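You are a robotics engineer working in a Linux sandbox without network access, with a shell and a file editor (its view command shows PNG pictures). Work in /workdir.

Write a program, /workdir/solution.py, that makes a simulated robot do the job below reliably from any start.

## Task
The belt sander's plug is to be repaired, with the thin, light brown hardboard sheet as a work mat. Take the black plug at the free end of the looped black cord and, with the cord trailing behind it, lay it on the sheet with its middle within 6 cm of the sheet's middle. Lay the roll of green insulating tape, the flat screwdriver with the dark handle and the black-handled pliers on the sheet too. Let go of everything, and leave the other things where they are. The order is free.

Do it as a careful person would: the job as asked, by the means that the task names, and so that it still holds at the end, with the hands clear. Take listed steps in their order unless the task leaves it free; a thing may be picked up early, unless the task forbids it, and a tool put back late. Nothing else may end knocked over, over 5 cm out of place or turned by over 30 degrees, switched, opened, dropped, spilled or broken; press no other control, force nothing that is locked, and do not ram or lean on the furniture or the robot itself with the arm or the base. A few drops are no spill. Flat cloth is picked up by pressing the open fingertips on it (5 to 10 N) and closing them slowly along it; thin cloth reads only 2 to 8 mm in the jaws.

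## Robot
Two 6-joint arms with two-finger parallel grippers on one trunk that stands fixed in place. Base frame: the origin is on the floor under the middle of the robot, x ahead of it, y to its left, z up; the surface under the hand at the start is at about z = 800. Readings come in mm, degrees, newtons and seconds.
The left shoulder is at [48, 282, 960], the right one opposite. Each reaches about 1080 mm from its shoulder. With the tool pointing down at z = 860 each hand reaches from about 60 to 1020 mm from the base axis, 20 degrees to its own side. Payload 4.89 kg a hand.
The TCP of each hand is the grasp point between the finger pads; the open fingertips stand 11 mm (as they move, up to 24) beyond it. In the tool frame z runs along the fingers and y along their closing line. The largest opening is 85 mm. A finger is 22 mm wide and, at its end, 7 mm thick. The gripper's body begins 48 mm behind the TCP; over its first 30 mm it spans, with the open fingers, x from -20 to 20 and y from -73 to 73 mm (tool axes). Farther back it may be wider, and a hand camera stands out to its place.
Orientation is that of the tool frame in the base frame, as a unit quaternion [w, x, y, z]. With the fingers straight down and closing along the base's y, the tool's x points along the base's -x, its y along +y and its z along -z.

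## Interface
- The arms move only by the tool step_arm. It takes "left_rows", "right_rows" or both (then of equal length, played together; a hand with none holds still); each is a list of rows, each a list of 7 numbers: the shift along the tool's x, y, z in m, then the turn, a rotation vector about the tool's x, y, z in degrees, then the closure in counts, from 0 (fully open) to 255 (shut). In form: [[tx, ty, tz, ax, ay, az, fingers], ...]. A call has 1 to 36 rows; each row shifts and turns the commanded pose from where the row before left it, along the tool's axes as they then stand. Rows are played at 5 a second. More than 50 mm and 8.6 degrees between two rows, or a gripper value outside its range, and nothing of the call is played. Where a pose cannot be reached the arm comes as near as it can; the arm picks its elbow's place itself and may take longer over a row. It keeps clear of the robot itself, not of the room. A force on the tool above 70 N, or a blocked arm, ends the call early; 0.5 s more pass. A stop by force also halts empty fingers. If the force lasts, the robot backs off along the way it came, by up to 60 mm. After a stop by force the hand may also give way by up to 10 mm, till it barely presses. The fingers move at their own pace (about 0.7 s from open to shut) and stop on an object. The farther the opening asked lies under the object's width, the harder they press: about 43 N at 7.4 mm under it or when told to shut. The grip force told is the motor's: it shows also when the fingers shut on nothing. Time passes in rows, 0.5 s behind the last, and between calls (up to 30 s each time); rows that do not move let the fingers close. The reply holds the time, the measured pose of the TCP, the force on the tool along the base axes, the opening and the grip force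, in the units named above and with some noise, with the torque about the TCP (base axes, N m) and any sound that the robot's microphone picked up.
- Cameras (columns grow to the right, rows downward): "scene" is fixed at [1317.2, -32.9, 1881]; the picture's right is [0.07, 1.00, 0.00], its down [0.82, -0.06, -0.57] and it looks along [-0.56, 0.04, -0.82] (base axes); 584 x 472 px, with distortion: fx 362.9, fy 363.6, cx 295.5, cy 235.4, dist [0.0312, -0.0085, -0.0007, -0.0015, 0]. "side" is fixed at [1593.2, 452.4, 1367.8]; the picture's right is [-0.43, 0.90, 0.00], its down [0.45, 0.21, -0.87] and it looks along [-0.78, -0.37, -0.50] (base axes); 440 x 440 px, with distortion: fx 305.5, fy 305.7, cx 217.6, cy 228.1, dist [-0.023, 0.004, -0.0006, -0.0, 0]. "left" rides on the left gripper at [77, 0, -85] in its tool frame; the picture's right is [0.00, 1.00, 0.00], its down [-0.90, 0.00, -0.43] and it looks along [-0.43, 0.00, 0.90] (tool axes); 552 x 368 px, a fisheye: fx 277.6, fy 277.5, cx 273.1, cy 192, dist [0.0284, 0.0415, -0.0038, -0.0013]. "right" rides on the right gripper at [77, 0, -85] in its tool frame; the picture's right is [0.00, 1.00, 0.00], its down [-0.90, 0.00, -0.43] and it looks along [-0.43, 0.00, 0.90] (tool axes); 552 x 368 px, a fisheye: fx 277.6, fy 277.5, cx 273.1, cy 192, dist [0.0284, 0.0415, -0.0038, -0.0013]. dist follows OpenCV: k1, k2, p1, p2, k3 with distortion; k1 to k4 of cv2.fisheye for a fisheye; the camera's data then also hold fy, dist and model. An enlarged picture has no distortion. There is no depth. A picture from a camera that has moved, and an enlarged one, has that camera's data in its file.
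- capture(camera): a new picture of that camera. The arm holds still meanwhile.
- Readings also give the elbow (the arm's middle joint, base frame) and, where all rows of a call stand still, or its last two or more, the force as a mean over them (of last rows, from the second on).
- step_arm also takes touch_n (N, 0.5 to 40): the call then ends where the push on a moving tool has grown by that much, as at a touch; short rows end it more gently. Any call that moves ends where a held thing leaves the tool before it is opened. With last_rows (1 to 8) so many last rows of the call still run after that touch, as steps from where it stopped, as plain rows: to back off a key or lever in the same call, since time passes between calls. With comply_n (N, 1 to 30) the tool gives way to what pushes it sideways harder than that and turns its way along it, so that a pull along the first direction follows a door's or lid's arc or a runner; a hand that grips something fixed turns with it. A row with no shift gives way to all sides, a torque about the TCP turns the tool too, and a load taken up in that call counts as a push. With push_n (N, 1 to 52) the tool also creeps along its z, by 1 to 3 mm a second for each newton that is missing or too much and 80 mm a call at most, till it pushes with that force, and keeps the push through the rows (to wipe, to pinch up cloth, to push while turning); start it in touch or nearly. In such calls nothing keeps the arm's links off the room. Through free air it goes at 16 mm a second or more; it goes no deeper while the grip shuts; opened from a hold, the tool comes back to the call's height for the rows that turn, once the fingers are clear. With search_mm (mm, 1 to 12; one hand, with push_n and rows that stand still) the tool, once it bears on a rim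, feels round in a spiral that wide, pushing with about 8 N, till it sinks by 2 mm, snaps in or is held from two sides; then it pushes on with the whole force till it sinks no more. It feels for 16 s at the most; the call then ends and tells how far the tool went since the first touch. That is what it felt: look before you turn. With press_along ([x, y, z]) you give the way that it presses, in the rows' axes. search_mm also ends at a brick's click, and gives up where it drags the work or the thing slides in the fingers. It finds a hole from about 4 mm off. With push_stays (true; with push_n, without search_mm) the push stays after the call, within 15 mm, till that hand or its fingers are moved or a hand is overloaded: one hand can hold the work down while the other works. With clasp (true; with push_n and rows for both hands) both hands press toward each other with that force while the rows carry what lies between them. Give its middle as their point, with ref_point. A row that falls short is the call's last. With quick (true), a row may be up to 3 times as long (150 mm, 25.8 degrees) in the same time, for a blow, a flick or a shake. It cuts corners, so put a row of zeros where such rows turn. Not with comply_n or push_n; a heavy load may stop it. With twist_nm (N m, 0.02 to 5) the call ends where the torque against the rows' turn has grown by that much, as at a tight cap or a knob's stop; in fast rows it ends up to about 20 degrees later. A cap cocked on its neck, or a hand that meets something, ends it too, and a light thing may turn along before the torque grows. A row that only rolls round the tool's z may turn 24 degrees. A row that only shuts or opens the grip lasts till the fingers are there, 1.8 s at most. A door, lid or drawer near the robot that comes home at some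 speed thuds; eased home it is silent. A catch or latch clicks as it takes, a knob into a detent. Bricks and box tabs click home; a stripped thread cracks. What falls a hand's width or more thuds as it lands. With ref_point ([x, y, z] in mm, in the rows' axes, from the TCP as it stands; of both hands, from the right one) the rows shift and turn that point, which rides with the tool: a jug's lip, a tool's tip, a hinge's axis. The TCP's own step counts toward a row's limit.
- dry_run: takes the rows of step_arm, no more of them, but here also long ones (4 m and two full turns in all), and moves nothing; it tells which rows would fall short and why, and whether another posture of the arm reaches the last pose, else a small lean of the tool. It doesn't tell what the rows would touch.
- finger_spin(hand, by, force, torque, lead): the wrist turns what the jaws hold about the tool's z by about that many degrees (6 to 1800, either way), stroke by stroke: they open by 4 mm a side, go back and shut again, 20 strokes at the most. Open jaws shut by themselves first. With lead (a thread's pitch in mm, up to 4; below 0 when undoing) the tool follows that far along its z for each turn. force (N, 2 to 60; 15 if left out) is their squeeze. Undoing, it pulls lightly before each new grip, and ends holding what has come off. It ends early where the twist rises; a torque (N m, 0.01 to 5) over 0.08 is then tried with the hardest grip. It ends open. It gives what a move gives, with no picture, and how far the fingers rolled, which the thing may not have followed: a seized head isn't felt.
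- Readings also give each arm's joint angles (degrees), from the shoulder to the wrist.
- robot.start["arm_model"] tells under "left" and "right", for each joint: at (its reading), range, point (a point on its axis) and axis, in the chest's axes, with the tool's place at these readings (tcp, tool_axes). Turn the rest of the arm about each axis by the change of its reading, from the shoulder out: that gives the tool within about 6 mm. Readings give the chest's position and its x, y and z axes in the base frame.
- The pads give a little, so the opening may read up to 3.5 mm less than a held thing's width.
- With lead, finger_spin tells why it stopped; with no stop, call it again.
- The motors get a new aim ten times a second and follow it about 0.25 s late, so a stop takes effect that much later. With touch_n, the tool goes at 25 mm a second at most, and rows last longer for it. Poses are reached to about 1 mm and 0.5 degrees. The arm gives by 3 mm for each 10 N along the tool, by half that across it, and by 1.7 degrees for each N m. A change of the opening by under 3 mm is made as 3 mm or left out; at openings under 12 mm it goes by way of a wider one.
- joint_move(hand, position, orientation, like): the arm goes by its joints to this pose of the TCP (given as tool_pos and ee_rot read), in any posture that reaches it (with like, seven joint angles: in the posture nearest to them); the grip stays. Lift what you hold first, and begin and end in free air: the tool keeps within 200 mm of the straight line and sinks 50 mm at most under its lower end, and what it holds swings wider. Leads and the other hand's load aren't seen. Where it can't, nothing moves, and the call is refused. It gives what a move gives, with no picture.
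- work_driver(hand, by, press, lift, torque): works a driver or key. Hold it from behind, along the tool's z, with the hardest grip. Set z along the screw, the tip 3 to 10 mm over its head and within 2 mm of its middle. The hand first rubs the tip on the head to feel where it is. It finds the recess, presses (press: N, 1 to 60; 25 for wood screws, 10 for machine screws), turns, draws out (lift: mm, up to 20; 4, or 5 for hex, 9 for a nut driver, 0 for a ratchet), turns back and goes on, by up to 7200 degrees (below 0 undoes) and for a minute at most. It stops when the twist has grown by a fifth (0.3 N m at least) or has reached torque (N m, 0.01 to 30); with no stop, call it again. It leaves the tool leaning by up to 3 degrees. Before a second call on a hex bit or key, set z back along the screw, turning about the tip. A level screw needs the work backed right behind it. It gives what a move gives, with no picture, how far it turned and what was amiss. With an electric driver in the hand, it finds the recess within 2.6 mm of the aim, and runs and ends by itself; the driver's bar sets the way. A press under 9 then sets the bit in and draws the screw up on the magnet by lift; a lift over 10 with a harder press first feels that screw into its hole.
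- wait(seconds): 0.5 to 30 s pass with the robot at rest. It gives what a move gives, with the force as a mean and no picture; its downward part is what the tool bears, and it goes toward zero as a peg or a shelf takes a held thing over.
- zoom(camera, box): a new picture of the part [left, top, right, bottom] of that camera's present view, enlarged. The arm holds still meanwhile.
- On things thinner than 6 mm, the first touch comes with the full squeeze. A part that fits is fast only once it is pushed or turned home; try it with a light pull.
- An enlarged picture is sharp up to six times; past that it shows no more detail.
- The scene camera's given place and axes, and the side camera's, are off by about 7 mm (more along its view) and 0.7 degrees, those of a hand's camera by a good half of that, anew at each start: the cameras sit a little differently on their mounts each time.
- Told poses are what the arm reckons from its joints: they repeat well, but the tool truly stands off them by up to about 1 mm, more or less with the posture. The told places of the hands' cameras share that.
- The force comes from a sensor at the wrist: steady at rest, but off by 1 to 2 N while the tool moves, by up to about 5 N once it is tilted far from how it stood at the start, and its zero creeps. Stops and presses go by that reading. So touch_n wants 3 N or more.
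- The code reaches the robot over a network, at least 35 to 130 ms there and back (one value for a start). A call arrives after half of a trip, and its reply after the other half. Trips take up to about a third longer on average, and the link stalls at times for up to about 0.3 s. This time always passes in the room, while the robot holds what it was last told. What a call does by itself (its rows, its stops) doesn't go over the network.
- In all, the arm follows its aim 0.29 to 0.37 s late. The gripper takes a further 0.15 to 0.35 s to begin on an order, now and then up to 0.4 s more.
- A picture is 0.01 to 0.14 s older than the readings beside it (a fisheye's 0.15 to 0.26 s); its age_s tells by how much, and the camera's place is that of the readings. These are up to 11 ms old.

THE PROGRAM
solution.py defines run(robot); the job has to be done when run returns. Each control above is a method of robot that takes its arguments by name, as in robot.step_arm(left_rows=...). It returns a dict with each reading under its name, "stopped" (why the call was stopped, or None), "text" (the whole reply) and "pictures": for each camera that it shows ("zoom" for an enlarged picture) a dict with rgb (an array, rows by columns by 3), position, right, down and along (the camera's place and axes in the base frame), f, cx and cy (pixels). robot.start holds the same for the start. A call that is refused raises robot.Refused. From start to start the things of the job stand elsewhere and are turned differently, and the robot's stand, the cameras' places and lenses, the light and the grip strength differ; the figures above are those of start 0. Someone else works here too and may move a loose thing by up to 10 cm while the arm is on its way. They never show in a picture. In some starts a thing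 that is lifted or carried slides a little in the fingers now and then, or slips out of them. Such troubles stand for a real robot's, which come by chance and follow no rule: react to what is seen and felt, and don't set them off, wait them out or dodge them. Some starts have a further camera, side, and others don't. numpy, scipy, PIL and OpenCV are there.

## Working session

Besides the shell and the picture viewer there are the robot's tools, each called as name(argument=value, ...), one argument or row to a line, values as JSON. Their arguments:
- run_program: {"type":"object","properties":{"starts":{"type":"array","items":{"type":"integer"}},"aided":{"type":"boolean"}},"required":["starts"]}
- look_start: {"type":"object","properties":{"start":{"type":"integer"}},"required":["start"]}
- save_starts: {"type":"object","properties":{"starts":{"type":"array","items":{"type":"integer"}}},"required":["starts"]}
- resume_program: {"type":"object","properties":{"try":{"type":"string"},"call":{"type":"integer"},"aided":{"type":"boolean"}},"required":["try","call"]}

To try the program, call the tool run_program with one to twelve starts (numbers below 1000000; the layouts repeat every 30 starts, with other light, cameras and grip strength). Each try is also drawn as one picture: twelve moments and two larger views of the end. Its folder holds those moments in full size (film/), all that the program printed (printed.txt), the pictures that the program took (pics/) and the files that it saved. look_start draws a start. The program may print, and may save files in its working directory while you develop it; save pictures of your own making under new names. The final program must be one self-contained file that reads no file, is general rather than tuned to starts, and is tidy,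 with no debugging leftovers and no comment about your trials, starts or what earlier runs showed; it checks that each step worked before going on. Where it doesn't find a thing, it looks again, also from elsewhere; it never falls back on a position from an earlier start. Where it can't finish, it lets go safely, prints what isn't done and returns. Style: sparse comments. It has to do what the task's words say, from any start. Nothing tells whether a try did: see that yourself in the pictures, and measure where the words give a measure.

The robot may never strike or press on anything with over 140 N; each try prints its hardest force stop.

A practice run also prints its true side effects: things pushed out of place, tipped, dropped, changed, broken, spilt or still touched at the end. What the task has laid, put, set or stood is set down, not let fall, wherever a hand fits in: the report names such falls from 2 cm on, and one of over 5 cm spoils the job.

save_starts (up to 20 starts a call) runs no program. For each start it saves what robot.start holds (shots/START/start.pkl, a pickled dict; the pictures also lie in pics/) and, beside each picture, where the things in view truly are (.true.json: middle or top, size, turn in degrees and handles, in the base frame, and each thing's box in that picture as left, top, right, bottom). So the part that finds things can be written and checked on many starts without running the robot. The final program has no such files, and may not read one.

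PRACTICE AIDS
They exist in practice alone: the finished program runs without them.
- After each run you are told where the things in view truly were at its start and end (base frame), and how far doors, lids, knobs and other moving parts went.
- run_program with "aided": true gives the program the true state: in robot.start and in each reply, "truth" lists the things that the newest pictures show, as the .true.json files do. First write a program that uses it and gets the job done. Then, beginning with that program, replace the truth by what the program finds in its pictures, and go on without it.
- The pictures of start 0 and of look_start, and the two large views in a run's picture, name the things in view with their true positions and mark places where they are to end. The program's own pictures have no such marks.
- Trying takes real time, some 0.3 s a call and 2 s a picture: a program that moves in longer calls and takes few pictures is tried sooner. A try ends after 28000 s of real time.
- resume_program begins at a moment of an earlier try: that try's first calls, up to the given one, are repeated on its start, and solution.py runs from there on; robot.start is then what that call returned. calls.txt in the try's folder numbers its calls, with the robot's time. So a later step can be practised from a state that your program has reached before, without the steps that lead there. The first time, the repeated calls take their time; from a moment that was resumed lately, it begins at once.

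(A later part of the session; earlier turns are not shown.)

run_program(
  starts=[300,331,362,394,425,456,488,519,551,582,624,655],
)

```text
start 300: the program ran to its end; ended at 226 s after 95 calls; force stops 0; side effects: none; picture: runs/020_start300/film.png
truly, at the start (base frame, mm): belt sander plug middle [907.0, -507.0, 812.0], turned -18.0 degrees; hardboard panel middle [803.0, -34.0, 802.0], turned 57.0 degrees; insulating tape middle [562.0, 301.0, 809.0], turned -2.0 degrees; flat screwdriver middle [310.0, 16.0, 813.0], turned 167.0 degrees; pliers middle [1011.0, 509.0, 808.0], turned 92.0 degrees; pencil middle [761.0, 441.0, 804.0], turned 103.0 degrees; short mitred rail middle [584.0, 469.0, 819.0], turned -172.0 degrees; short mitred rail middle [580.0, 473.0, 806.0], turned -172.0 degrees; front paper clamp middle [669.0, 610.0, 819.0], turned to -0.0 degrees (shut 0.0, open 70.0); sheet sander switch middle [719.0, 713.0, 969.0], slid to 0.0 (shut 0.0, open 10.0); sheet sander middle [725.0, 720.0, 883.0], turned -128.0 degrees
truly, at the end (base frame, mm): belt sander plug middle [803.0, -32.0, 816.0], turned -20.0 degrees; hardboard panel middle [803.0, -34.0, 802.0], turned 57.0 degrees; insulating tape middle [772.0, 87.0, 813.0], turned -3.0 degrees; flat screwdriver middle [681.0, -63.0, 817.0], turned -103.0 degrees; pliers middle [911.0, 30.0, 812.0], turned 98.0 degrees; knotty offcut middle [310.0, -550.0, 806.0], turned 90.0 degrees; claw hammer middle [276.0, 563.0, 813.0], turned 90.0 degrees; short mitred rail middle [584.0, 469.0, 819.0], turned -172.0 degrees; short mitred rail middle [580.0, 473.0, 806.0], turned -172.0 degrees; sheet sander switch middle [719.0, 713.0, 969.0], slid to 0.0 (shut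 0.0, open 10.0); front paper clamp middle [669.0, 610.0, 819.0], turned to -0.0 degrees (shut 0.0, open 70.0); sheet sander middle [725.0, 720.0, 883.0], turned -128.0 degrees; marker cap middle [692.0, -658.0, 809.0], turned -2.0 degrees
truly, parts that move: front paper clamp turns from 0 (shut) to 70 (open) degrees: -0 at the start, -0 to -0 on the way, -0 at the end; sheet sander switch slides from 0 (shut) to 10 (open) mm: 0 at the start, 0 to 0 on the way, 0 at the end; safety tip slides from 0 (shut) to 5 (open) mm: -0 at the start, -0 to -0 on the way, -0 at the end; rear paper clamp turns from 0 (shut) to 70 (open) degrees: -0 at the start, -0 to -0 on the way, -0 at the end
Everything lies on the sheet.

start 331: the program ran to its end; ended at 212 s after 94 calls; force stops 0; side effects: none; picture: runs/020_start331/film.png
truly, at the start (base frame, mm): belt sander plug middle [957.0, -457.0, 812.0], turned -18.0 degrees; hardboard panel middle [943.0, 25.0, 802.0], turned 99.0 degrees; insulating tape middle [688.0, 198.0, 809.0], turned -82.0 degrees; flat screwdriver middle [453.0, -31.0, 813.0], turned 50.0 degrees; pliers middle [994.0, 459.0, 808.0], turned 7.0 degrees; knotty offcut middle [360.0, -500.0, 806.0], turned 90.0 degrees; plain offcut middle [360.0, -850.0, 807.0], turned 90.0 degrees; short mitred rail middle [634.0, 519.0, 819.0], turned -172.0 degrees; brad nailer middle [636.0, -821.0, 826.0], turned 0.0 degrees; nailer trigger middle [623.0, -787.0, 829.0], slid to -0.0 (shut 0.0, open 7.0); short mitred rail middle [630.0, 523.0, 806.0], turned -172.0 degrees; pencil middle [811.0, 491.0, 804.0], turned 103.0 degrees
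truly, at the end (base frame, mm): belt sander plug middle [944.0, 21.0, 816.0], turned -28.0 degrees; hardboard panel middle [943.0, 25.0, 802.0], turned 99.0 degrees; insulating tape middle [850.0, 54.0, 813.0], turned -82.0 degrees; flat screwdriver middle [968.0, -98.0, 817.0], turned 35.0 degrees; pliers middle [942.0, 167.0, 812.0], turned 8.0 degrees; knotty offcut middle [360.0, -500.0, 806.0], turned 90.0 degrees; claw hammer middle [326.0, 613.0, 813.0], turned 90.0 degrees; short mitred rail middle [634.0, 519.0, 819.0], turned -172.0 degrees; short mitred rail middle [630.0, 523.0, 806.0], turned -172.0 degrees; plain offcut middle [360.0, -850.0, 807.0], turned 90.0 degrees; brad nailer middle [636.0, -821.0, 826.0], turned 0.0 degrees; nailer trigger middle [623.0, -787.0, 829.0], slid to -0.0 (shut 0.0, open 7.0); front paper clamp middle [719.0, 660.0, 819.0], turned to -0.0 degrees (shut 0.0, open 70.0)
truly, parts that move: nailer trigger slides from 0 (shut) to 7 (open) mm: -0 at the start, -0 to -0 on the way, -0 at the end; front paper clamp turns from 0 (shut) to 70 (open) degrees: -0 at the start, -0 to -0 on the way, -0 at the end; safety tip slides from 0 (shut) to 5 (open) mm: -0 at the start, -0 to -0 on the way, -0 at the end; nailer magazine slides from 0 (shut) to 140 (open) mm: 0 at the start, 0 to 0 on the way, 0 at the end; sheet sander switch slides from 0 (shut) to 10 (open) mm: 0 at the start, 0 to 0 on the way, 0 at the end; rear paper clamp turns from 0 (shut) to 70 (open) degrees: -0 at the start, -0 to -0 on the way, -0 at the end
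Everything lies on the sheet.

start 362: the program ran to its end; ended at 245 s after 105 calls; force stops 0; side effects: none; picture: runs/020_start362/film.png
truly, at the start (base frame, mm): belt sander plug middle [957.0, -357.0, 812.0], turned -18.0 degrees; hardboard panel middle [841.0, 61.0, 802.0], turned -168.0 degrees; insulating tape middle [640.0, 443.0, 809.0], turned -2.0 degrees; flat screwdriver middle [492.0, 214.0, 813.0], turned 134.0 degrees; pliers middle [996.0, 595.0, 808.0], turned 66.0 degrees; short mitred rail middle [634.0, 619.0, 819.0], turned -172.0 degrees
truly, at the end (base frame, mm): belt sander plug middle [838.0, 59.0, 816.0], turned -19.0 degrees; hardboard panel middle [841.0, 61.0, 802.0], turned -168.0 degrees; insulating tape middle [899.0, 165.0, 813.0], turned -2.0 degrees; flat screwdriver middle [927.0, 44.0, 817.0], turned 60.0 degrees; pliers middle [754.0, 85.0, 812.0], turned 66.0 degrees; knotty offcut middle [360.0, -400.0, 806.0], turned 90.0 degrees; plain offcut middle [360.0, -750.0, 807.0], turned 90.0 degrees; short mitred rail middle [634.0, 619.0, 819.0], turned -172.0 degrees; brad nailer middle [636.0, -721.0, 826.0], turned 0.0 degrees; short mitred rail middle [630.0, 623.0, 806.0], turned -172.0 degrees; claw hammer middle [326.0, 713.0, 813.0], turned 90.0 degrees
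truly, parts that move: safety tip slides from 0 (shut) to 5 (open) mm: -0 at the start, -0 to -0 on the way, -0 at the end; nailer trigger slides from 0 (shut) to 7 (open) mm: -0 at the start, -0 to -0 on the way, -0 at the end; front paper clamp turns from 0 (shut) to 70 (open) degrees: -0 at the start, -0 to -0 on the way, -0 at the end; rear paper clamp turns from 0 (shut) to 70 (open) degrees: -0 at the start, -0 to -0 on the way, -0 at the end; sheet sander switch slides from 0 (shut) to 10 (open) mm: 0 at the start, 0 to 0 on the way, 0 at the end
Setback with the pliers: the left hand did not arrive: stopped in row 5 (left hand): the held thing left the tool; the commanded pose is now the measured one.
Everything lies on the sheet.

start 394: the program ran to its end; ended at 288 s after 127 calls; force stops 0; side effects: none; picture: runs/020_start394/film.png
truly, at the start (base frame, mm): belt sander plug middle [957.0, -457.0, 812.0], turned -18.0 degrees; hardboard panel middle [722.0, -26.0, 802.0], turned -19.0 degrees; insulating tape middle [721.0, 363.0, 809.0], turned -89.0 degrees; flat screwdriver middle [339.0, 77.0, 813.0], turned 162.0 degrees; pliers middle [993.0, 301.0, 808.0], turned 83.0 degrees; short mitred rail middle [634.0, 519.0, 819.0], turned -172.0 degrees; short mitred rail middle [630.0, 523.0, 806.0], turned -172.0 degrees
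truly, at the end (base frame, mm): belt sander plug middle [722.0, -26.0, 816.0], turned -15.0 degrees; hardboard panel middle [722.0, -26.0, 802.0], turned -19.0 degrees; insulating tape middle [645.0, 93.0, 813.0], turned -88.0 degrees; flat screwdriver middle [661.0, 4.0, 817.0], turned 43.0 degrees; pliers middle [850.0, -30.0, 812.0], turned 82.0 degrees; knotty offcut middle [360.0, -500.0, 806.0], turned 90.0 degrees; claw hammer middle [326.0, 613.0, 813.0], turned 90.0 degrees; short mitred rail middle [634.0, 519.0, 819.0], turned -172.0 degrees; short mitred rail middle [630.0, 523.0, 806.0], turned -172.0 degrees; plain offcut middle [360.0, -850.0, 807.0], turned 90.0 degrees; brad nailer middle [636.0, -821.0, 826.0], turned 0.0 degrees; nailer trigger middle [623.0, -787.0, 829.0], slid to -0.0 (shut 0.0, open 7.0); front paper clamp middle [719.0, 660.0, 819.0], turned to -0.0 degrees (shut 0.0, open 70.0)
truly, parts that move: nailer trigger slides from 0 (shut) to 7 (open) mm: -0 at the start, -0 to -0 on the way, -0 at the end; front paper clamp turns from 0 (shut) to 70 (open) degrees: -0 at the start, -0 to -0 on the way, -0 at the end; safety tip slides from 0 (shut) to 5 (open) mm: -0 at the start, -0 to -0 on the way, -0 at the end; sheet sander switch slides from 0 (shut) to 10 (open) mm: 0 at the start, 0 to 0 on the way, 0 at the end
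Setback with the screwdriver: the left hand did not arrive: stopped in row 6 (left hand): the held thing left the tool; the commanded pose is now the measured one.
Setback with the screwdriver: the left hand did not arrive: stopped in row 9 (left hand): the held thing left the tool; the commanded pose is now the measured one.
Setback with the screwdriver: the left hand did not arrive: stopped in row 6 (left hand): the held thing left the tool; the commanded pose is now the measured one.
Everything lies on the sheet.

start 425: the program ran to its end; ended at 219 s after 95 calls; force stops 0; side effects: none; picture: runs/020_start425/film.png
truly, at the start (base frame, mm): belt sander plug middle [957.0, -407.0, 812.0], turned -18.0 degrees; hardboard panel middle [861.0, 48.0, 802.0], turned 96.0 degrees; insulating tape middle [618.0, 323.0, 809.0], turned 114.0 degrees; flat screwdriver middle [317.0, 110.0, 813.0], turned -114.0 degrees; pliers middle [822.0, 404.0, 808.0], turned 167.0 degrees; short mitred rail middle [634.0, 569.0, 819.0], turned -172.0 degrees; short mitred rail middle [630.0, 573.0, 806.0], turned -172.0 degrees
truly, at the end (base frame, mm): belt sander plug middle [861.0, 48.0, 816.0], turned -20.0 degrees; hardboard panel middle [861.0, 48.0, 802.0], turned 96.0 degrees; insulating tape middle [769.0, 123.0, 813.0], turned 114.0 degrees; flat screwdriver middle [893.0, -58.0, 817.0], turned -128.0 degrees; pliers middle [861.0, 207.0, 812.0], turned 167.0 degrees; knotty offcut middle [360.0, -450.0, 806.0], turned 90.0 degrees; short mitred rail middle [634.0, 569.0, 819.0], turned -172.0 degrees; claw hammer middle [326.0, 663.0, 813.0], turned 90.0 degrees; short mitred rail middle [630.0, 573.0, 806.0], turned -172.0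 degrees; plain offcut middle [360.0, -800.0, 807.0], turned 90.0 degrees; brad nailer middle [636.0, -771.0, 826.0], turned 0.0 degrees; nailer trigger middle [623.0, -737.0, 829.0], slid to -0.0 (shut 0.0, open 7.0)
truly, parts that move: nailer trigger slides from 0 (shut) to 7 (open) mm: -0 at the start, -0 to -0 on the way, -0 at the end; safety tip slides from 0 (shut) to 5 (open) mm: -0 at the start, -0 to -0 on the way, -0 at the end; front paper clamp turns from 0 (shut) to 70 (open) degrees: -0 at the start, -0 to -0 on the way, -0 at the end
Everything lies on the sheet.

start 456: the program ran to its end; ended at 220 s after 95 calls; force stops 0; side effects: none; picture: runs/020_start456/film.png
truly, at the start (base frame, mm): belt sander plug middle [907.0, -357.0, 812.0], turned -18.0 degrees; hardboard panel middle [859.0, 104.0, 802.0], turned -83.0 degrees; insulating tape middle [656.0, 453.0, 809.0], turned 151.0 degrees; flat screwdriver middle [352.0, 174.0, 813.0], turned 49.0 degrees; pliers middle [947.0, 650.0, 808.0], turned 141.0 degrees; short mitred rail middle [584.0, 619.0, 819.0], turned -172.0 degrees; short mitred rail middle [580.0, 623.0, 806.0], turned -172.0 degrees; pencil middle [761.0, 591.0, 804.0], turned 103.0 degrees; front paper clamp middle [669.0, 760.0, 819.0], turned to -0.0 degrees (shut 0.0, open 70.0); sheet sander switch middle [719.0, 863.0, 969.0], slid to 0.0 (shut 0.0, open 10.0); sheet sander middle [725.0, 870.0, 883.0], turned -128.0 degrees
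truly, at the end (base frame, mm): belt sander plug middle [862.0, 104.0, 816.0], turned -25.0 degrees; hardboard panel middle [859.0, 104.0, 802.0], turned -83.0 degrees; insulating tape middle [755.0, 194.0, 813.0], turned 151.0 degrees; flat screwdriver middle [906.0, 15.0, 817.0], turned 50.0 degrees; pliers middle [876.0, 248.0, 812.0], turned 156.0 degrees; knotty offcut middle [310.0, -400.0, 806.0], turned 90.0 degrees; short mitred rail middle [584.0, 619.0, 819.0], turned -172.0 degrees; brad nailer middle [586.0, -721.0, 826.0], turned 0.0 degrees; short mitred rail middle [580.0, 623.0, 806.0], turned -172.0 degrees; nailer trigger middle [573.0, -687.0, 829.0], slid to -0.0 (shut 0.0, open 7.0); plain offcut middle [310.0, -750.0, 807.0], turned 90.0 degrees; marker cap middle [692.0, -508.0, 809.0], turned -3.0 degrees; claw hammer middle [276.0, 713.0, 813.0], turned 90.0 degrees; marker pen middle [700.0, -575.0, 808.0], turned -3.0 degrees; safety tip middle [710.0, -632.0, 823.0], slid to -0.0 (shut 0.0, open 5.0); nailer magazine middle [663.0, -734.0, 827.0], slid to 0.0 (shut 0.0, open 140.0)
truly, parts that move: front paper clamp turns from 0 (shut) to 70 (open) degrees: -0 at the start, -0 to -0 on the way, -0 at the end; sheet sander switch slides from 0 (shut) to 10 (open) mm: 0 at the start, 0 to 0 on the way, 0 at the end; safety tip slides from 0 (shut) to 5 (open) mm: -0 at the start, -0 to -0 on the way, -0 at the end; nailer magazine slides from 0 (shut) to 140 (open) mm: 0 at the start, 0 to 0 on the way, 0 at the end; nailer trigger slides from 0 (shut) to 7 (open) mm: -0 at the start, -0 to -0 on the way, -0 at the end; rear paper clamp turns from 0 (shut) to 70 (open) degrees: -0 at the start, -0 to -0 on the way, -0 at the end
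Everything lies on the sheet.

start 488: the program ran to its end; ended at 222 s after 95 calls; force stops 0; side effects: none; picture: runs/020_start488/film.png
truly, at the start (base frame, mm): belt sander plug middle [957.0, -407.0, 812.0], turned -18.0 degrees; hardboard panel middle [902.0, 94.0, 802.0], turned 157.0 degrees; insulating tape middle [677.0, 442.0, 809.0], turned 30.0 degrees; flat screwdriver middle [505.0, 220.0, 813.0], turned -38.0 degrees; pliers middle [973.0, 575.0, 808.0], turned -131.0 degrees; short mitred rail middle [634.0, 569.0, 819.0], turned -172.0 degrees; short mitred rail middle [630.0, 573.0, 806.0], turned -172.0 degrees; pencil middle [811.0, 541.0, 804.0], turned 103.0 degrees; front paper clamp middle [719.0, 710.0, 819.0], turned to -0.0 degrees (shut 0.0, open 70.0)
truly, at the end (base frame, mm): belt sander plug middle [906.0, 93.0, 816.0], turned -23.0 degrees; hardboard panel middle [902.0, 94.0, 802.0], turned 157.0 degrees; insulating tape middle [795.0, 64.0, 813.0], turned 30.0 degrees; flat screwdriver middle [1007.0, 169.0, 817.0], turned -25.0 degrees; pliers middle [773.0, 189.0, 812.0], turned -129.0 degrees; knotty offcut middle [360.0, -450.0, 806.0], turned 90.0 degrees; short mitred rail middle [634.0, 569.0, 819.0], turned -172.0 degrees; claw hammer middle [326.0, 663.0, 813.0], turned 90.0 degrees; short mitred rail middle [630.0, 573.0, 806.0], turned -172.0 degrees; plain offcut middle [360.0, -800.0, 807.0], turned 90.0 degrees; brad nailer middle [636.0, -771.0, 826.0], turned 0.0 degrees; nailer trigger middle [623.0, -737.0, 829.0], slid to -0.0 (shut 0.0, open 7.0)
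truly, parts that move: front paper clamp turns from 0 (shut) to 70 (open) degrees: -0 at the start, -0 to -0 on the way, -0 at the end; nailer trigger slides from 0 (shut) to 7 (open) mm: -0 at the start, -0 to -0 on the way, -0 at the end; safety tip slides from 0 (shut) to 5 (open) mm: -0 at the start, -0 to -0 on the way, -0 at the end; nailer magazine slides from 0 (shut) to 140 (open) mm: 0 at the start, 0 to 0 on the way, 0 at the end; rear paper clamp turns from 0 (shut) to 70 (open) degrees: -0 at the start, -0 to -0 on the way, -0 at the end; sheet sander switch slides from 0 (shut) to 10 (open) mm: 0 at the start, 0 to 0 on the way, 0 at the end
Everything lies on the sheet.

start 519: the program ran to its end; ended at 222 s after 94 calls; force stops 0; side effects: none; picture: runs/020_start519/film.png
truly, at the start (base frame, mm): belt sander plug middle [957.0, -407.0, 812.0], turned -18.0 degrees; hardboard panel middle [832.0, 42.0, 802.0], turned -152.0 degrees; insulating tape middle [785.0, 346.0, 809.0], turned -161.0 degrees; flat screwdriver middle [341.0, -203.0, 813.0], turned -99.0 degrees; pliers middle [1031.0, 411.0, 808.0], turned -136.0 degrees; knotty offcut middle [360.0, -450.0, 806.0], turned 90.0 degrees; plain offcut middle [360.0, -800.0, 807.0], turned 90.0 degrees; brad nailer middle [636.0, -771.0, 826.0], turned 0.0 degrees; nailer trigger middle [623.0, -737.0, 829.0], slid to -0.0 (shut 0.0, open 7.0); marker cap middle [741.0, -558.0, 809.0], turned -103.0 degrees; marker pen middle [749.0, -625.0, 808.0], turned -102.0 degrees; nailer magazine middle [713.0, -784.0, 827.0], slid to 0.0 (shut 0.0, open 140.0); coupler sleeve middle [590.0, -898.0, 821.0], slid to -0.0 (shut 0.0, open 5.0); safety tip middle [760.0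, -682.0, 823.0], slid to -0.0 (shut 0.0, open 5.0)
truly, at the end (base frame, mm): belt sander plug middle [831.0, 46.0, 816.0], turned -19.0 degrees; hardboard panel middle [832.0, 42.0, 802.0], turned -152.0 degrees; insulating tape middle [724.0, 88.0, 813.0], turned -161.0 degrees; flat screwdriver middle [902.0, -3.0, 817.0], turned -129.0 degrees; pliers middle [869.0, 170.0, 812.0], turned -164.0 degrees; knotty offcut middle [360.0, -450.0, 806.0], turned 90.0 degrees; short mitred rail middle [634.0, 569.0, 819.0], turned -172.0 degrees; claw hammer middle [326.0, 663.0, 813.0], turned 90.0 degrees; short mitred rail middle [630.0, 573.0, 806.0], turned -172.0 degrees; plain offcut middle [360.0, -800.0, 807.0], turned 90.0 degrees; brad nailer middle [636.0, -771.0, 826.0], turned 0.0 degrees; nailer trigger middle [623.0, -737.0, 829.0], slid to -0.0 (shut 0.0, open 7.0)
truly, parts that move: nailer trigger slides from 0 (shut) to 7 (open) mm: -0 at the start, -0 to -0 on the way, -0 at the end; nailer magazine slides from 0 (shut) to 140 (open) mm: 0 at the start, 0 to 0 on the way, 0 at the end; coupler sleeve slides from 0 (shut) to 5 (open) mm: -0 at the start, -0 to -0 on the way, -0 at the end; safety tip slides from 0 (shut) to 5 (open) mm: -0 at the start, -0 to -0 on the way, -0 at the end; front paper clamp turns from 0 (shut) to 70 (open) degrees: -0 at the start, -0 to -0 on the way, -0 at the end
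Everything lies on the sheet.

start 551: the program ran to its end; ended at 223 s after 96 calls; force stops 0; side effects: none; picture: runs/020_start551/film.png
truly, at the start (base frame, mm): belt sander plug middle [957.0, -407.0, 812.0], turned -18.0 degrees; hardboard panel middle [762.0, 97.0, 802.0], turned -82.0 degrees; insulating tape middle [723.0, 450.0, 809.0], turned 79.0 degrees; flat screwdriver middle [468.0, -134.0, 813.0], turned -103.0 degrees; pliers middle [1025.0, 618.0, 808.0], turned 179.0 degrees; knotty offcut middle [360.0, -450.0, 806.0], turned 90.0 degrees; short mitred rail middle [634.0, 569.0, 819.0], turned -172.0 degrees; short mitred rail middle [630.0, 573.0, 806.0], turned -172.0 degrees; brad nailer middle [636.0, -771.0, 826.0], turned 0.0 degrees; nailer trigger middle [623.0, -737.0, 829.0], slid to -0.0 (shut 0.0, open 7.0); plain offcut middle [360.0, -800.0, 807.0], turned 90.0 degrees; marker cap middle [741.0, -558.0, 809.0], turned -103.0 degrees
truly, at the end (base frame, mm): belt sander plug middle [763.0, 96.0, 816.0], turned -16.0 degrees; hardboard panel middle [762.0, 97.0, 802.0], turned -82.0 degrees; insulating tape middle [672.0, 157.0, 813.0], turned 78.0 degrees; flat screwdriver middle [836.0, 22.0, 817.0], turned -103.0 degrees; pliers middle [772.0, 254.0, 812.0], turned 180.0 degrees; knotty offcut middle [360.0, -450.0, 806.0], turned 90.0 degrees; short mitred rail middle [634.0, 569.0, 819.0], turned -172.0 degrees; claw hammer middle [326.0, 663.0, 813.0], turned 90.0 degrees; short mitred rail middle [630.0, 573.0, 806.0], turned -172.0 degrees; plain offcut middle [360.0, -800.0, 807.0], turned 90.0 degrees; brad nailer middle [636.0, -771.0, 826.0], turned 0.0 degrees
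truly, parts that move: nailer trigger slides from 0 (shut) to 7 (open) mm: -0 at the start, -0 to -0 on the way, -0 at the end; safety tip slides from 0 (shut) to 5 (open) mm: -0 at the start, -0 to -0 on the way, -0 at the end; sheet sander switch slides from 0 (shut) to 10 (open) mm: 0 at the start, 0 to 0 on the way, 0 at the end; front paper clamp turns from 0 (shut) to 70 (open) degrees: -0 at the start, -0 to -0 on the way, -0 at the end; rear paper clamp turns from 0 (shut) to 70 (open) degrees: -0 at the start, -0 to -0 on the way, -0 at the end
Everything lies on the sheet.

start 582: the program ran to its end; ended at 219 s after 95 calls; force stops 0; side effects: none; picture: runs/020_start582/film.png
truly, at the start (base frame, mm): belt sander plug middle [907.0, -357.0, 812.0], turned -18.0 degrees; hardboard panel middle [910.0, 157.0, 802.0], turned -89.0 degrees; insulating tape middle [693.0, 423.0, 809.0], turned -21.0 degrees; flat screwdriver middle [513.0, 86.0, 813.0], turned -140.0 degrees; pliers middle [946.0, 645.0, 808.0], turned 97.0 degrees; short mitred rail middle [584.0, 619.0, 819.0], turned -172.0 degrees; short mitred rail middle [580.0, 623.0, 806.0], turned -172.0 degrees
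truly, at the end (base frame, mm): belt sander plug middle [896.0, 150.0, 816.0], turned -27.0 degrees; hardboard panel middle [910.0, 157.0, 802.0], turned -89.0 degrees; insulating tape middle [817.0, 308.0, 813.0], turned -20.0 degrees; flat screwdriver middle [907.0, 34.0, 817.0], turned -140.0 degrees; pliers middle [961.0, 269.0, 812.0], turned 126.0 degrees; knotty offcut middle [310.0, -400.0, 806.0], turned 90.0 degrees; short mitred rail middle [584.0, 619.0, 819.0], turned -172.0 degrees; brad nailer middle [586.0, -721.0, 826.0], turned 0.0 degrees; short mitred rail middle [580.0, 623.0, 806.0], turned -172.0 degrees; nailer trigger middle [573.0, -687.0, 829.0], slid to -0.0 (shut 0.0, open 7.0); plain offcut middle [310.0, -750.0, 807.0], turned 90.0 degrees; marker cap middle [692.0, -508.0, 809.0], turned -3.0 degrees; claw hammer middle [276.0, 713.0, 813.0], turned 90.0 degrees; marker pen middle [700.0, -575.0, 808.0], turned -3.0 degrees; safety tip middle [710.0, -632.0, 823.0], slid to -0.0 (shut 0.0, open 5.0); nailer magazine middle [663.0, -734.0, 827.0], slid to 0.0 (shut 0.0, open 140.0)
truly, parts that move: nailer trigger slides from 0 (shut) to 7 (open) mm: -0 at the start, -0 to -0 on the way, -0 at the end; safety tip slides from 0 (shut) to 5 (open) mm: -0 at the start, -0 to -0 on the way, -0 at the end; nailer magazine slides from 0 (shut) to 140 (open) mm: 0 at the start, 0 to 0 on the way, 0 at the end; sheet sander switch slides from 0 (shut) to 10 (open) mm: 0 at the start, 0 to 0 on the way, 0 at the end; front paper clamp turns from 0 (shut) to 70 (open) degrees: -0 at the start, -0 to -0 on the way, -0 at the end; rear paper clamp turns from 0 (shut) to 70 (open) degrees: -0 at the start, -0 to -0 on the way, -0 at the end
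Everything lies on the sheet.

start 624: the program ran to its end; ended at 218 s after 96 calls; force stops 0; side effects: none; picture: runs/020_start624/film.png
truly, at the start (base frame, mm): belt sander plug middle [443.0, 457.0, 812.0], turned 162.0 degrees; hardboard panel middle [576.0, 1.0, 802.0], turned -85.0 degrees; insulating tape middle [789.0, -378.0, 809.0], turned -172.0 degrees; flat screwdriver middle [933.0, 73.0, 813.0], turned 153.0 degrees; pliers middle [569.0, -331.0, 808.0], turned -60.0 degrees; pencil middle [589.0, -491.0, 804.0], turned -77.0 degrees; short mitred rail middle [766.0, -519.0, 819.0], turned 8.0 degrees; short mitred rail middle [770.0, -523.0, 806.0], turned 8.0 degrees
truly, at the end (base frame, mm): belt sander plug middle [575.0, 0.0, 816.0], turned 155.0 degrees; hardboard panel middle [576.0, 1.0, 802.0], turned -85.0 degrees; insulating tape middle [665.0, -75.0, 813.0], turned -167.0 degrees; flat screwdriver middle [544.0, 106.0, 817.0], turned 49.0 degrees; pliers middle [542.0, -125.0, 812.0], turned -30.0 degrees; black dust bag middle [373.0, 640.0, 819.0]; pencil middle [589.0, -491.0, 804.0], turned -77.0 degrees; belt sander cord middle [623.0, 415.0, 811.0]; marker cap middle [658.0, 608.0, 809.0], turned 179.0 degrees; sheet sander middle [625.0, -770.0, 883.0], turned 52.0 degrees; marker pen middle [650.0, 675.0, 808.0], turned 178.0 degrees; front paper clamp middle [681.0, -660.0, 819.0], turned to -0.0 degrees (shut 0.0, open 70.0); safety tip middle [640.0, 732.0, 823.0], slid to -0.0 (shut 0.0, open 5.0); rear paper clamp middle [570.0, -803.0, 819.0], turned to -0.0 degrees (shut 0.0, open 70.0)
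truly, parts that move: sheet sander switch slides from 0 (shut) to 10 (open) mm: 0 at the start, 0 to 0 on the way, 0 at the end; front paper clamp turns from 0 (shut) to 70 (open) degrees: -0 at the start, -0 to -0 on the way, -0 at the end; rear paper clamp turns from 0 (shut) to 70 (open) degrees: -0 at the start, -0 to -0 on the way, -0 at the end; safety tip slides from 0 (shut) to 5 (open) mm: -0 at the start, -0 to -0 on the way, -0 at the end
Everything lies on the sheet.

start 655: the program ran to its end; ended at 291 s after 131 calls; force stops 0; side effects: none; picture: runs/020_start655/film.png
truly, at the start (base frame, mm): belt sander plug middle [907.0, -407.0, 812.0], turned -18.0 degrees; hardboard panel middle [883.0, 194.0, 802.0], turned -100.0 degrees; insulating tape middle [600.0, 418.0, 809.0], turned -144.0 degrees; flat screwdriver middle [490.0, 326.0, 813.0], turned 79.0 degrees; pliers middle [970.0, 604.0, 808.0], turned 143.0 degrees; short mitred rail middle [584.0, 569.0, 819.0], turned -172.0 degrees; short mitred rail middle [580.0, 573.0, 806.0], turned -172.0 degrees; sheet sander switch middle [719.0, 813.0, 969.0], slid to 0.0 (shut 0.0, open 10.0); front paper clamp middle [669.0, 710.0, 819.0], turned to -0.0 degrees (shut 0.0, open 70.0); pencil middle [761.0, 541.0, 804.0], turned 103.0 degrees; sheet sander middle [725.0, 820.0, 883.0], turned -128.0 degrees
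truly, at the end (base frame, mm): belt sander plug middle [882.0, 187.0, 816.0], turned -33.0 degrees; hardboard panel middle [883.0, 194.0, 802.0], turned -101.0 degrees; insulating tape middle [804.0, 256.0, 813.0], turned -142.0 degrees; flat screwdriver middle [907.0, 102.0, 817.0], turned 50.0 degrees; pliers middle [886.0, 352.0, 812.0], turned 150.0 degrees; knotty offcut middle [310.0, -450.0, 806.0], turned 90.0 degrees; short mitred rail middle [584.0, 569.0, 819.0], turned -172.0 degrees; short mitred rail middle [580.0, 573.0, 806.0], turned -172.0 degrees; brad nailer middle [586.0, -771.0, 826.0], turned 0.0 degrees; claw hammer middle [276.0, 663.0, 813.0], turned 90.0 degrees; nailer trigger middle [573.0, -737.0, 829.0], slid to -0.0 (shut 0.0, open 7.0); plain offcut middle [310.0, -800.0, 807.0], turned 90.0 degrees; marker cap middle [692.0, -558.0, 809.0], turned 2.0 degrees; front paper clamp middle [669.0, 710.0, 819.0], turned to -0.0 degrees (shut 0.0, open 70.0); marker pen middle [700.0, -625.0, 808.0], turned 2.0 degrees; safety tip middle [710.0, -682.0, 823.0], slid to -0.0 (shut 0.0, open 5.0)
truly, parts that move: sheet sander switch slides from 0 (shut) to 10 (open) mm: 0 at the start, 0 to 0 on the way, 0 at the end; front paper clamp turns from 0 (shut) to 70 (open) degrees: -0 at the start, -0 to -0 on the way, -0 at the end; safety tip slides from 0 (shut) to 5 (open) mm: -0 at the start, -0 to -0 on the way, -0 at the end; nailer trigger slides from 0 (shut) to 7 (open) mm: -0 at the start, -0 to -0 on the way, -0 at the end; nailer magazine slides from 0 (shut) to 140 (open) mm: 0 at the start, 0 to 0 on the way, 0 at the end; rear paper clamp turns from 0 (shut) to 70 (open) degrees: -0 at the start, -0 to -0 on the way, -0 at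 the end
Setback with the pliers: the left hand did not arrive: stopped in row 6 (left hand): the held thing left the tool; the commanded pose is now the measured one.
Setback with the pliers: the left hand did not arrive: stopped in row 9 (left hand): the held thing left the tool; the commanded pose is now the measured one.
Everything lies on the sheet.
```

```bash
cd /workdir && cmp solution.py my/final_v2.py && wc -l solution.py && ls runs | tail -20 && ls runs/020_start300 runs/020_start300/film && cat mont.py 2>/dev/null || find . -name mont.py
```

```text
945 solution.py
018_start84
018_start85
019_start115
019_start12
019_start19
019_start25
019_start6
019_start61
020_start300
020_start331
020_start362
020_start394
020_start425
020_start456
020_start488
020_start519
020_start551
020_start582
020_start624
020_start655
runs/020_start300:
calls.txt
film
film.png
pics
printed.txt
solution.py

runs/020_start300/film:
00_0s.png
01_14s.png
02_26s.png
03_72s.png
04_91s.png
05_104s.png
06_119s.png
07_138s.png
08_154s.png
09_183s.png
10_208s.png
11_226s.png
import cv2, numpy as np, sys
def mont(ims, cols, out, labels=None):
    h=max(i.shape[0] for i in ims); w=max(i.shape[1] for i in ims)
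    rows=(len(ims)+cols-1)//cols
    M=np.zeros((rows*h,cols*w,3),np.uint8)
    for k,i in enumerate(ims):
        i=i.copy()
        if i.ndim==2: i=cv2.cvtColor(i,cv2.COLOR_GRAY2BGR)
        if labels: cv2.putText(i,str(labels[k]),(5,18),0,0.6,(0,255,255),2)
        M[(k//cols)*h:(k//cols)*h+i.shape[0],(k%cols)*w:(k%cols)*w+i.shape[1]]=i
    cv2.imwrite(out,M)
if __name__=='__main__':
    out=sys.argv[1]; cols=int(sys.argv[2]); fs=sys.argv[3:]
    mont([cv2.imread(f) for f in fs],cols,out,[f[-28:] for f in fs])
```

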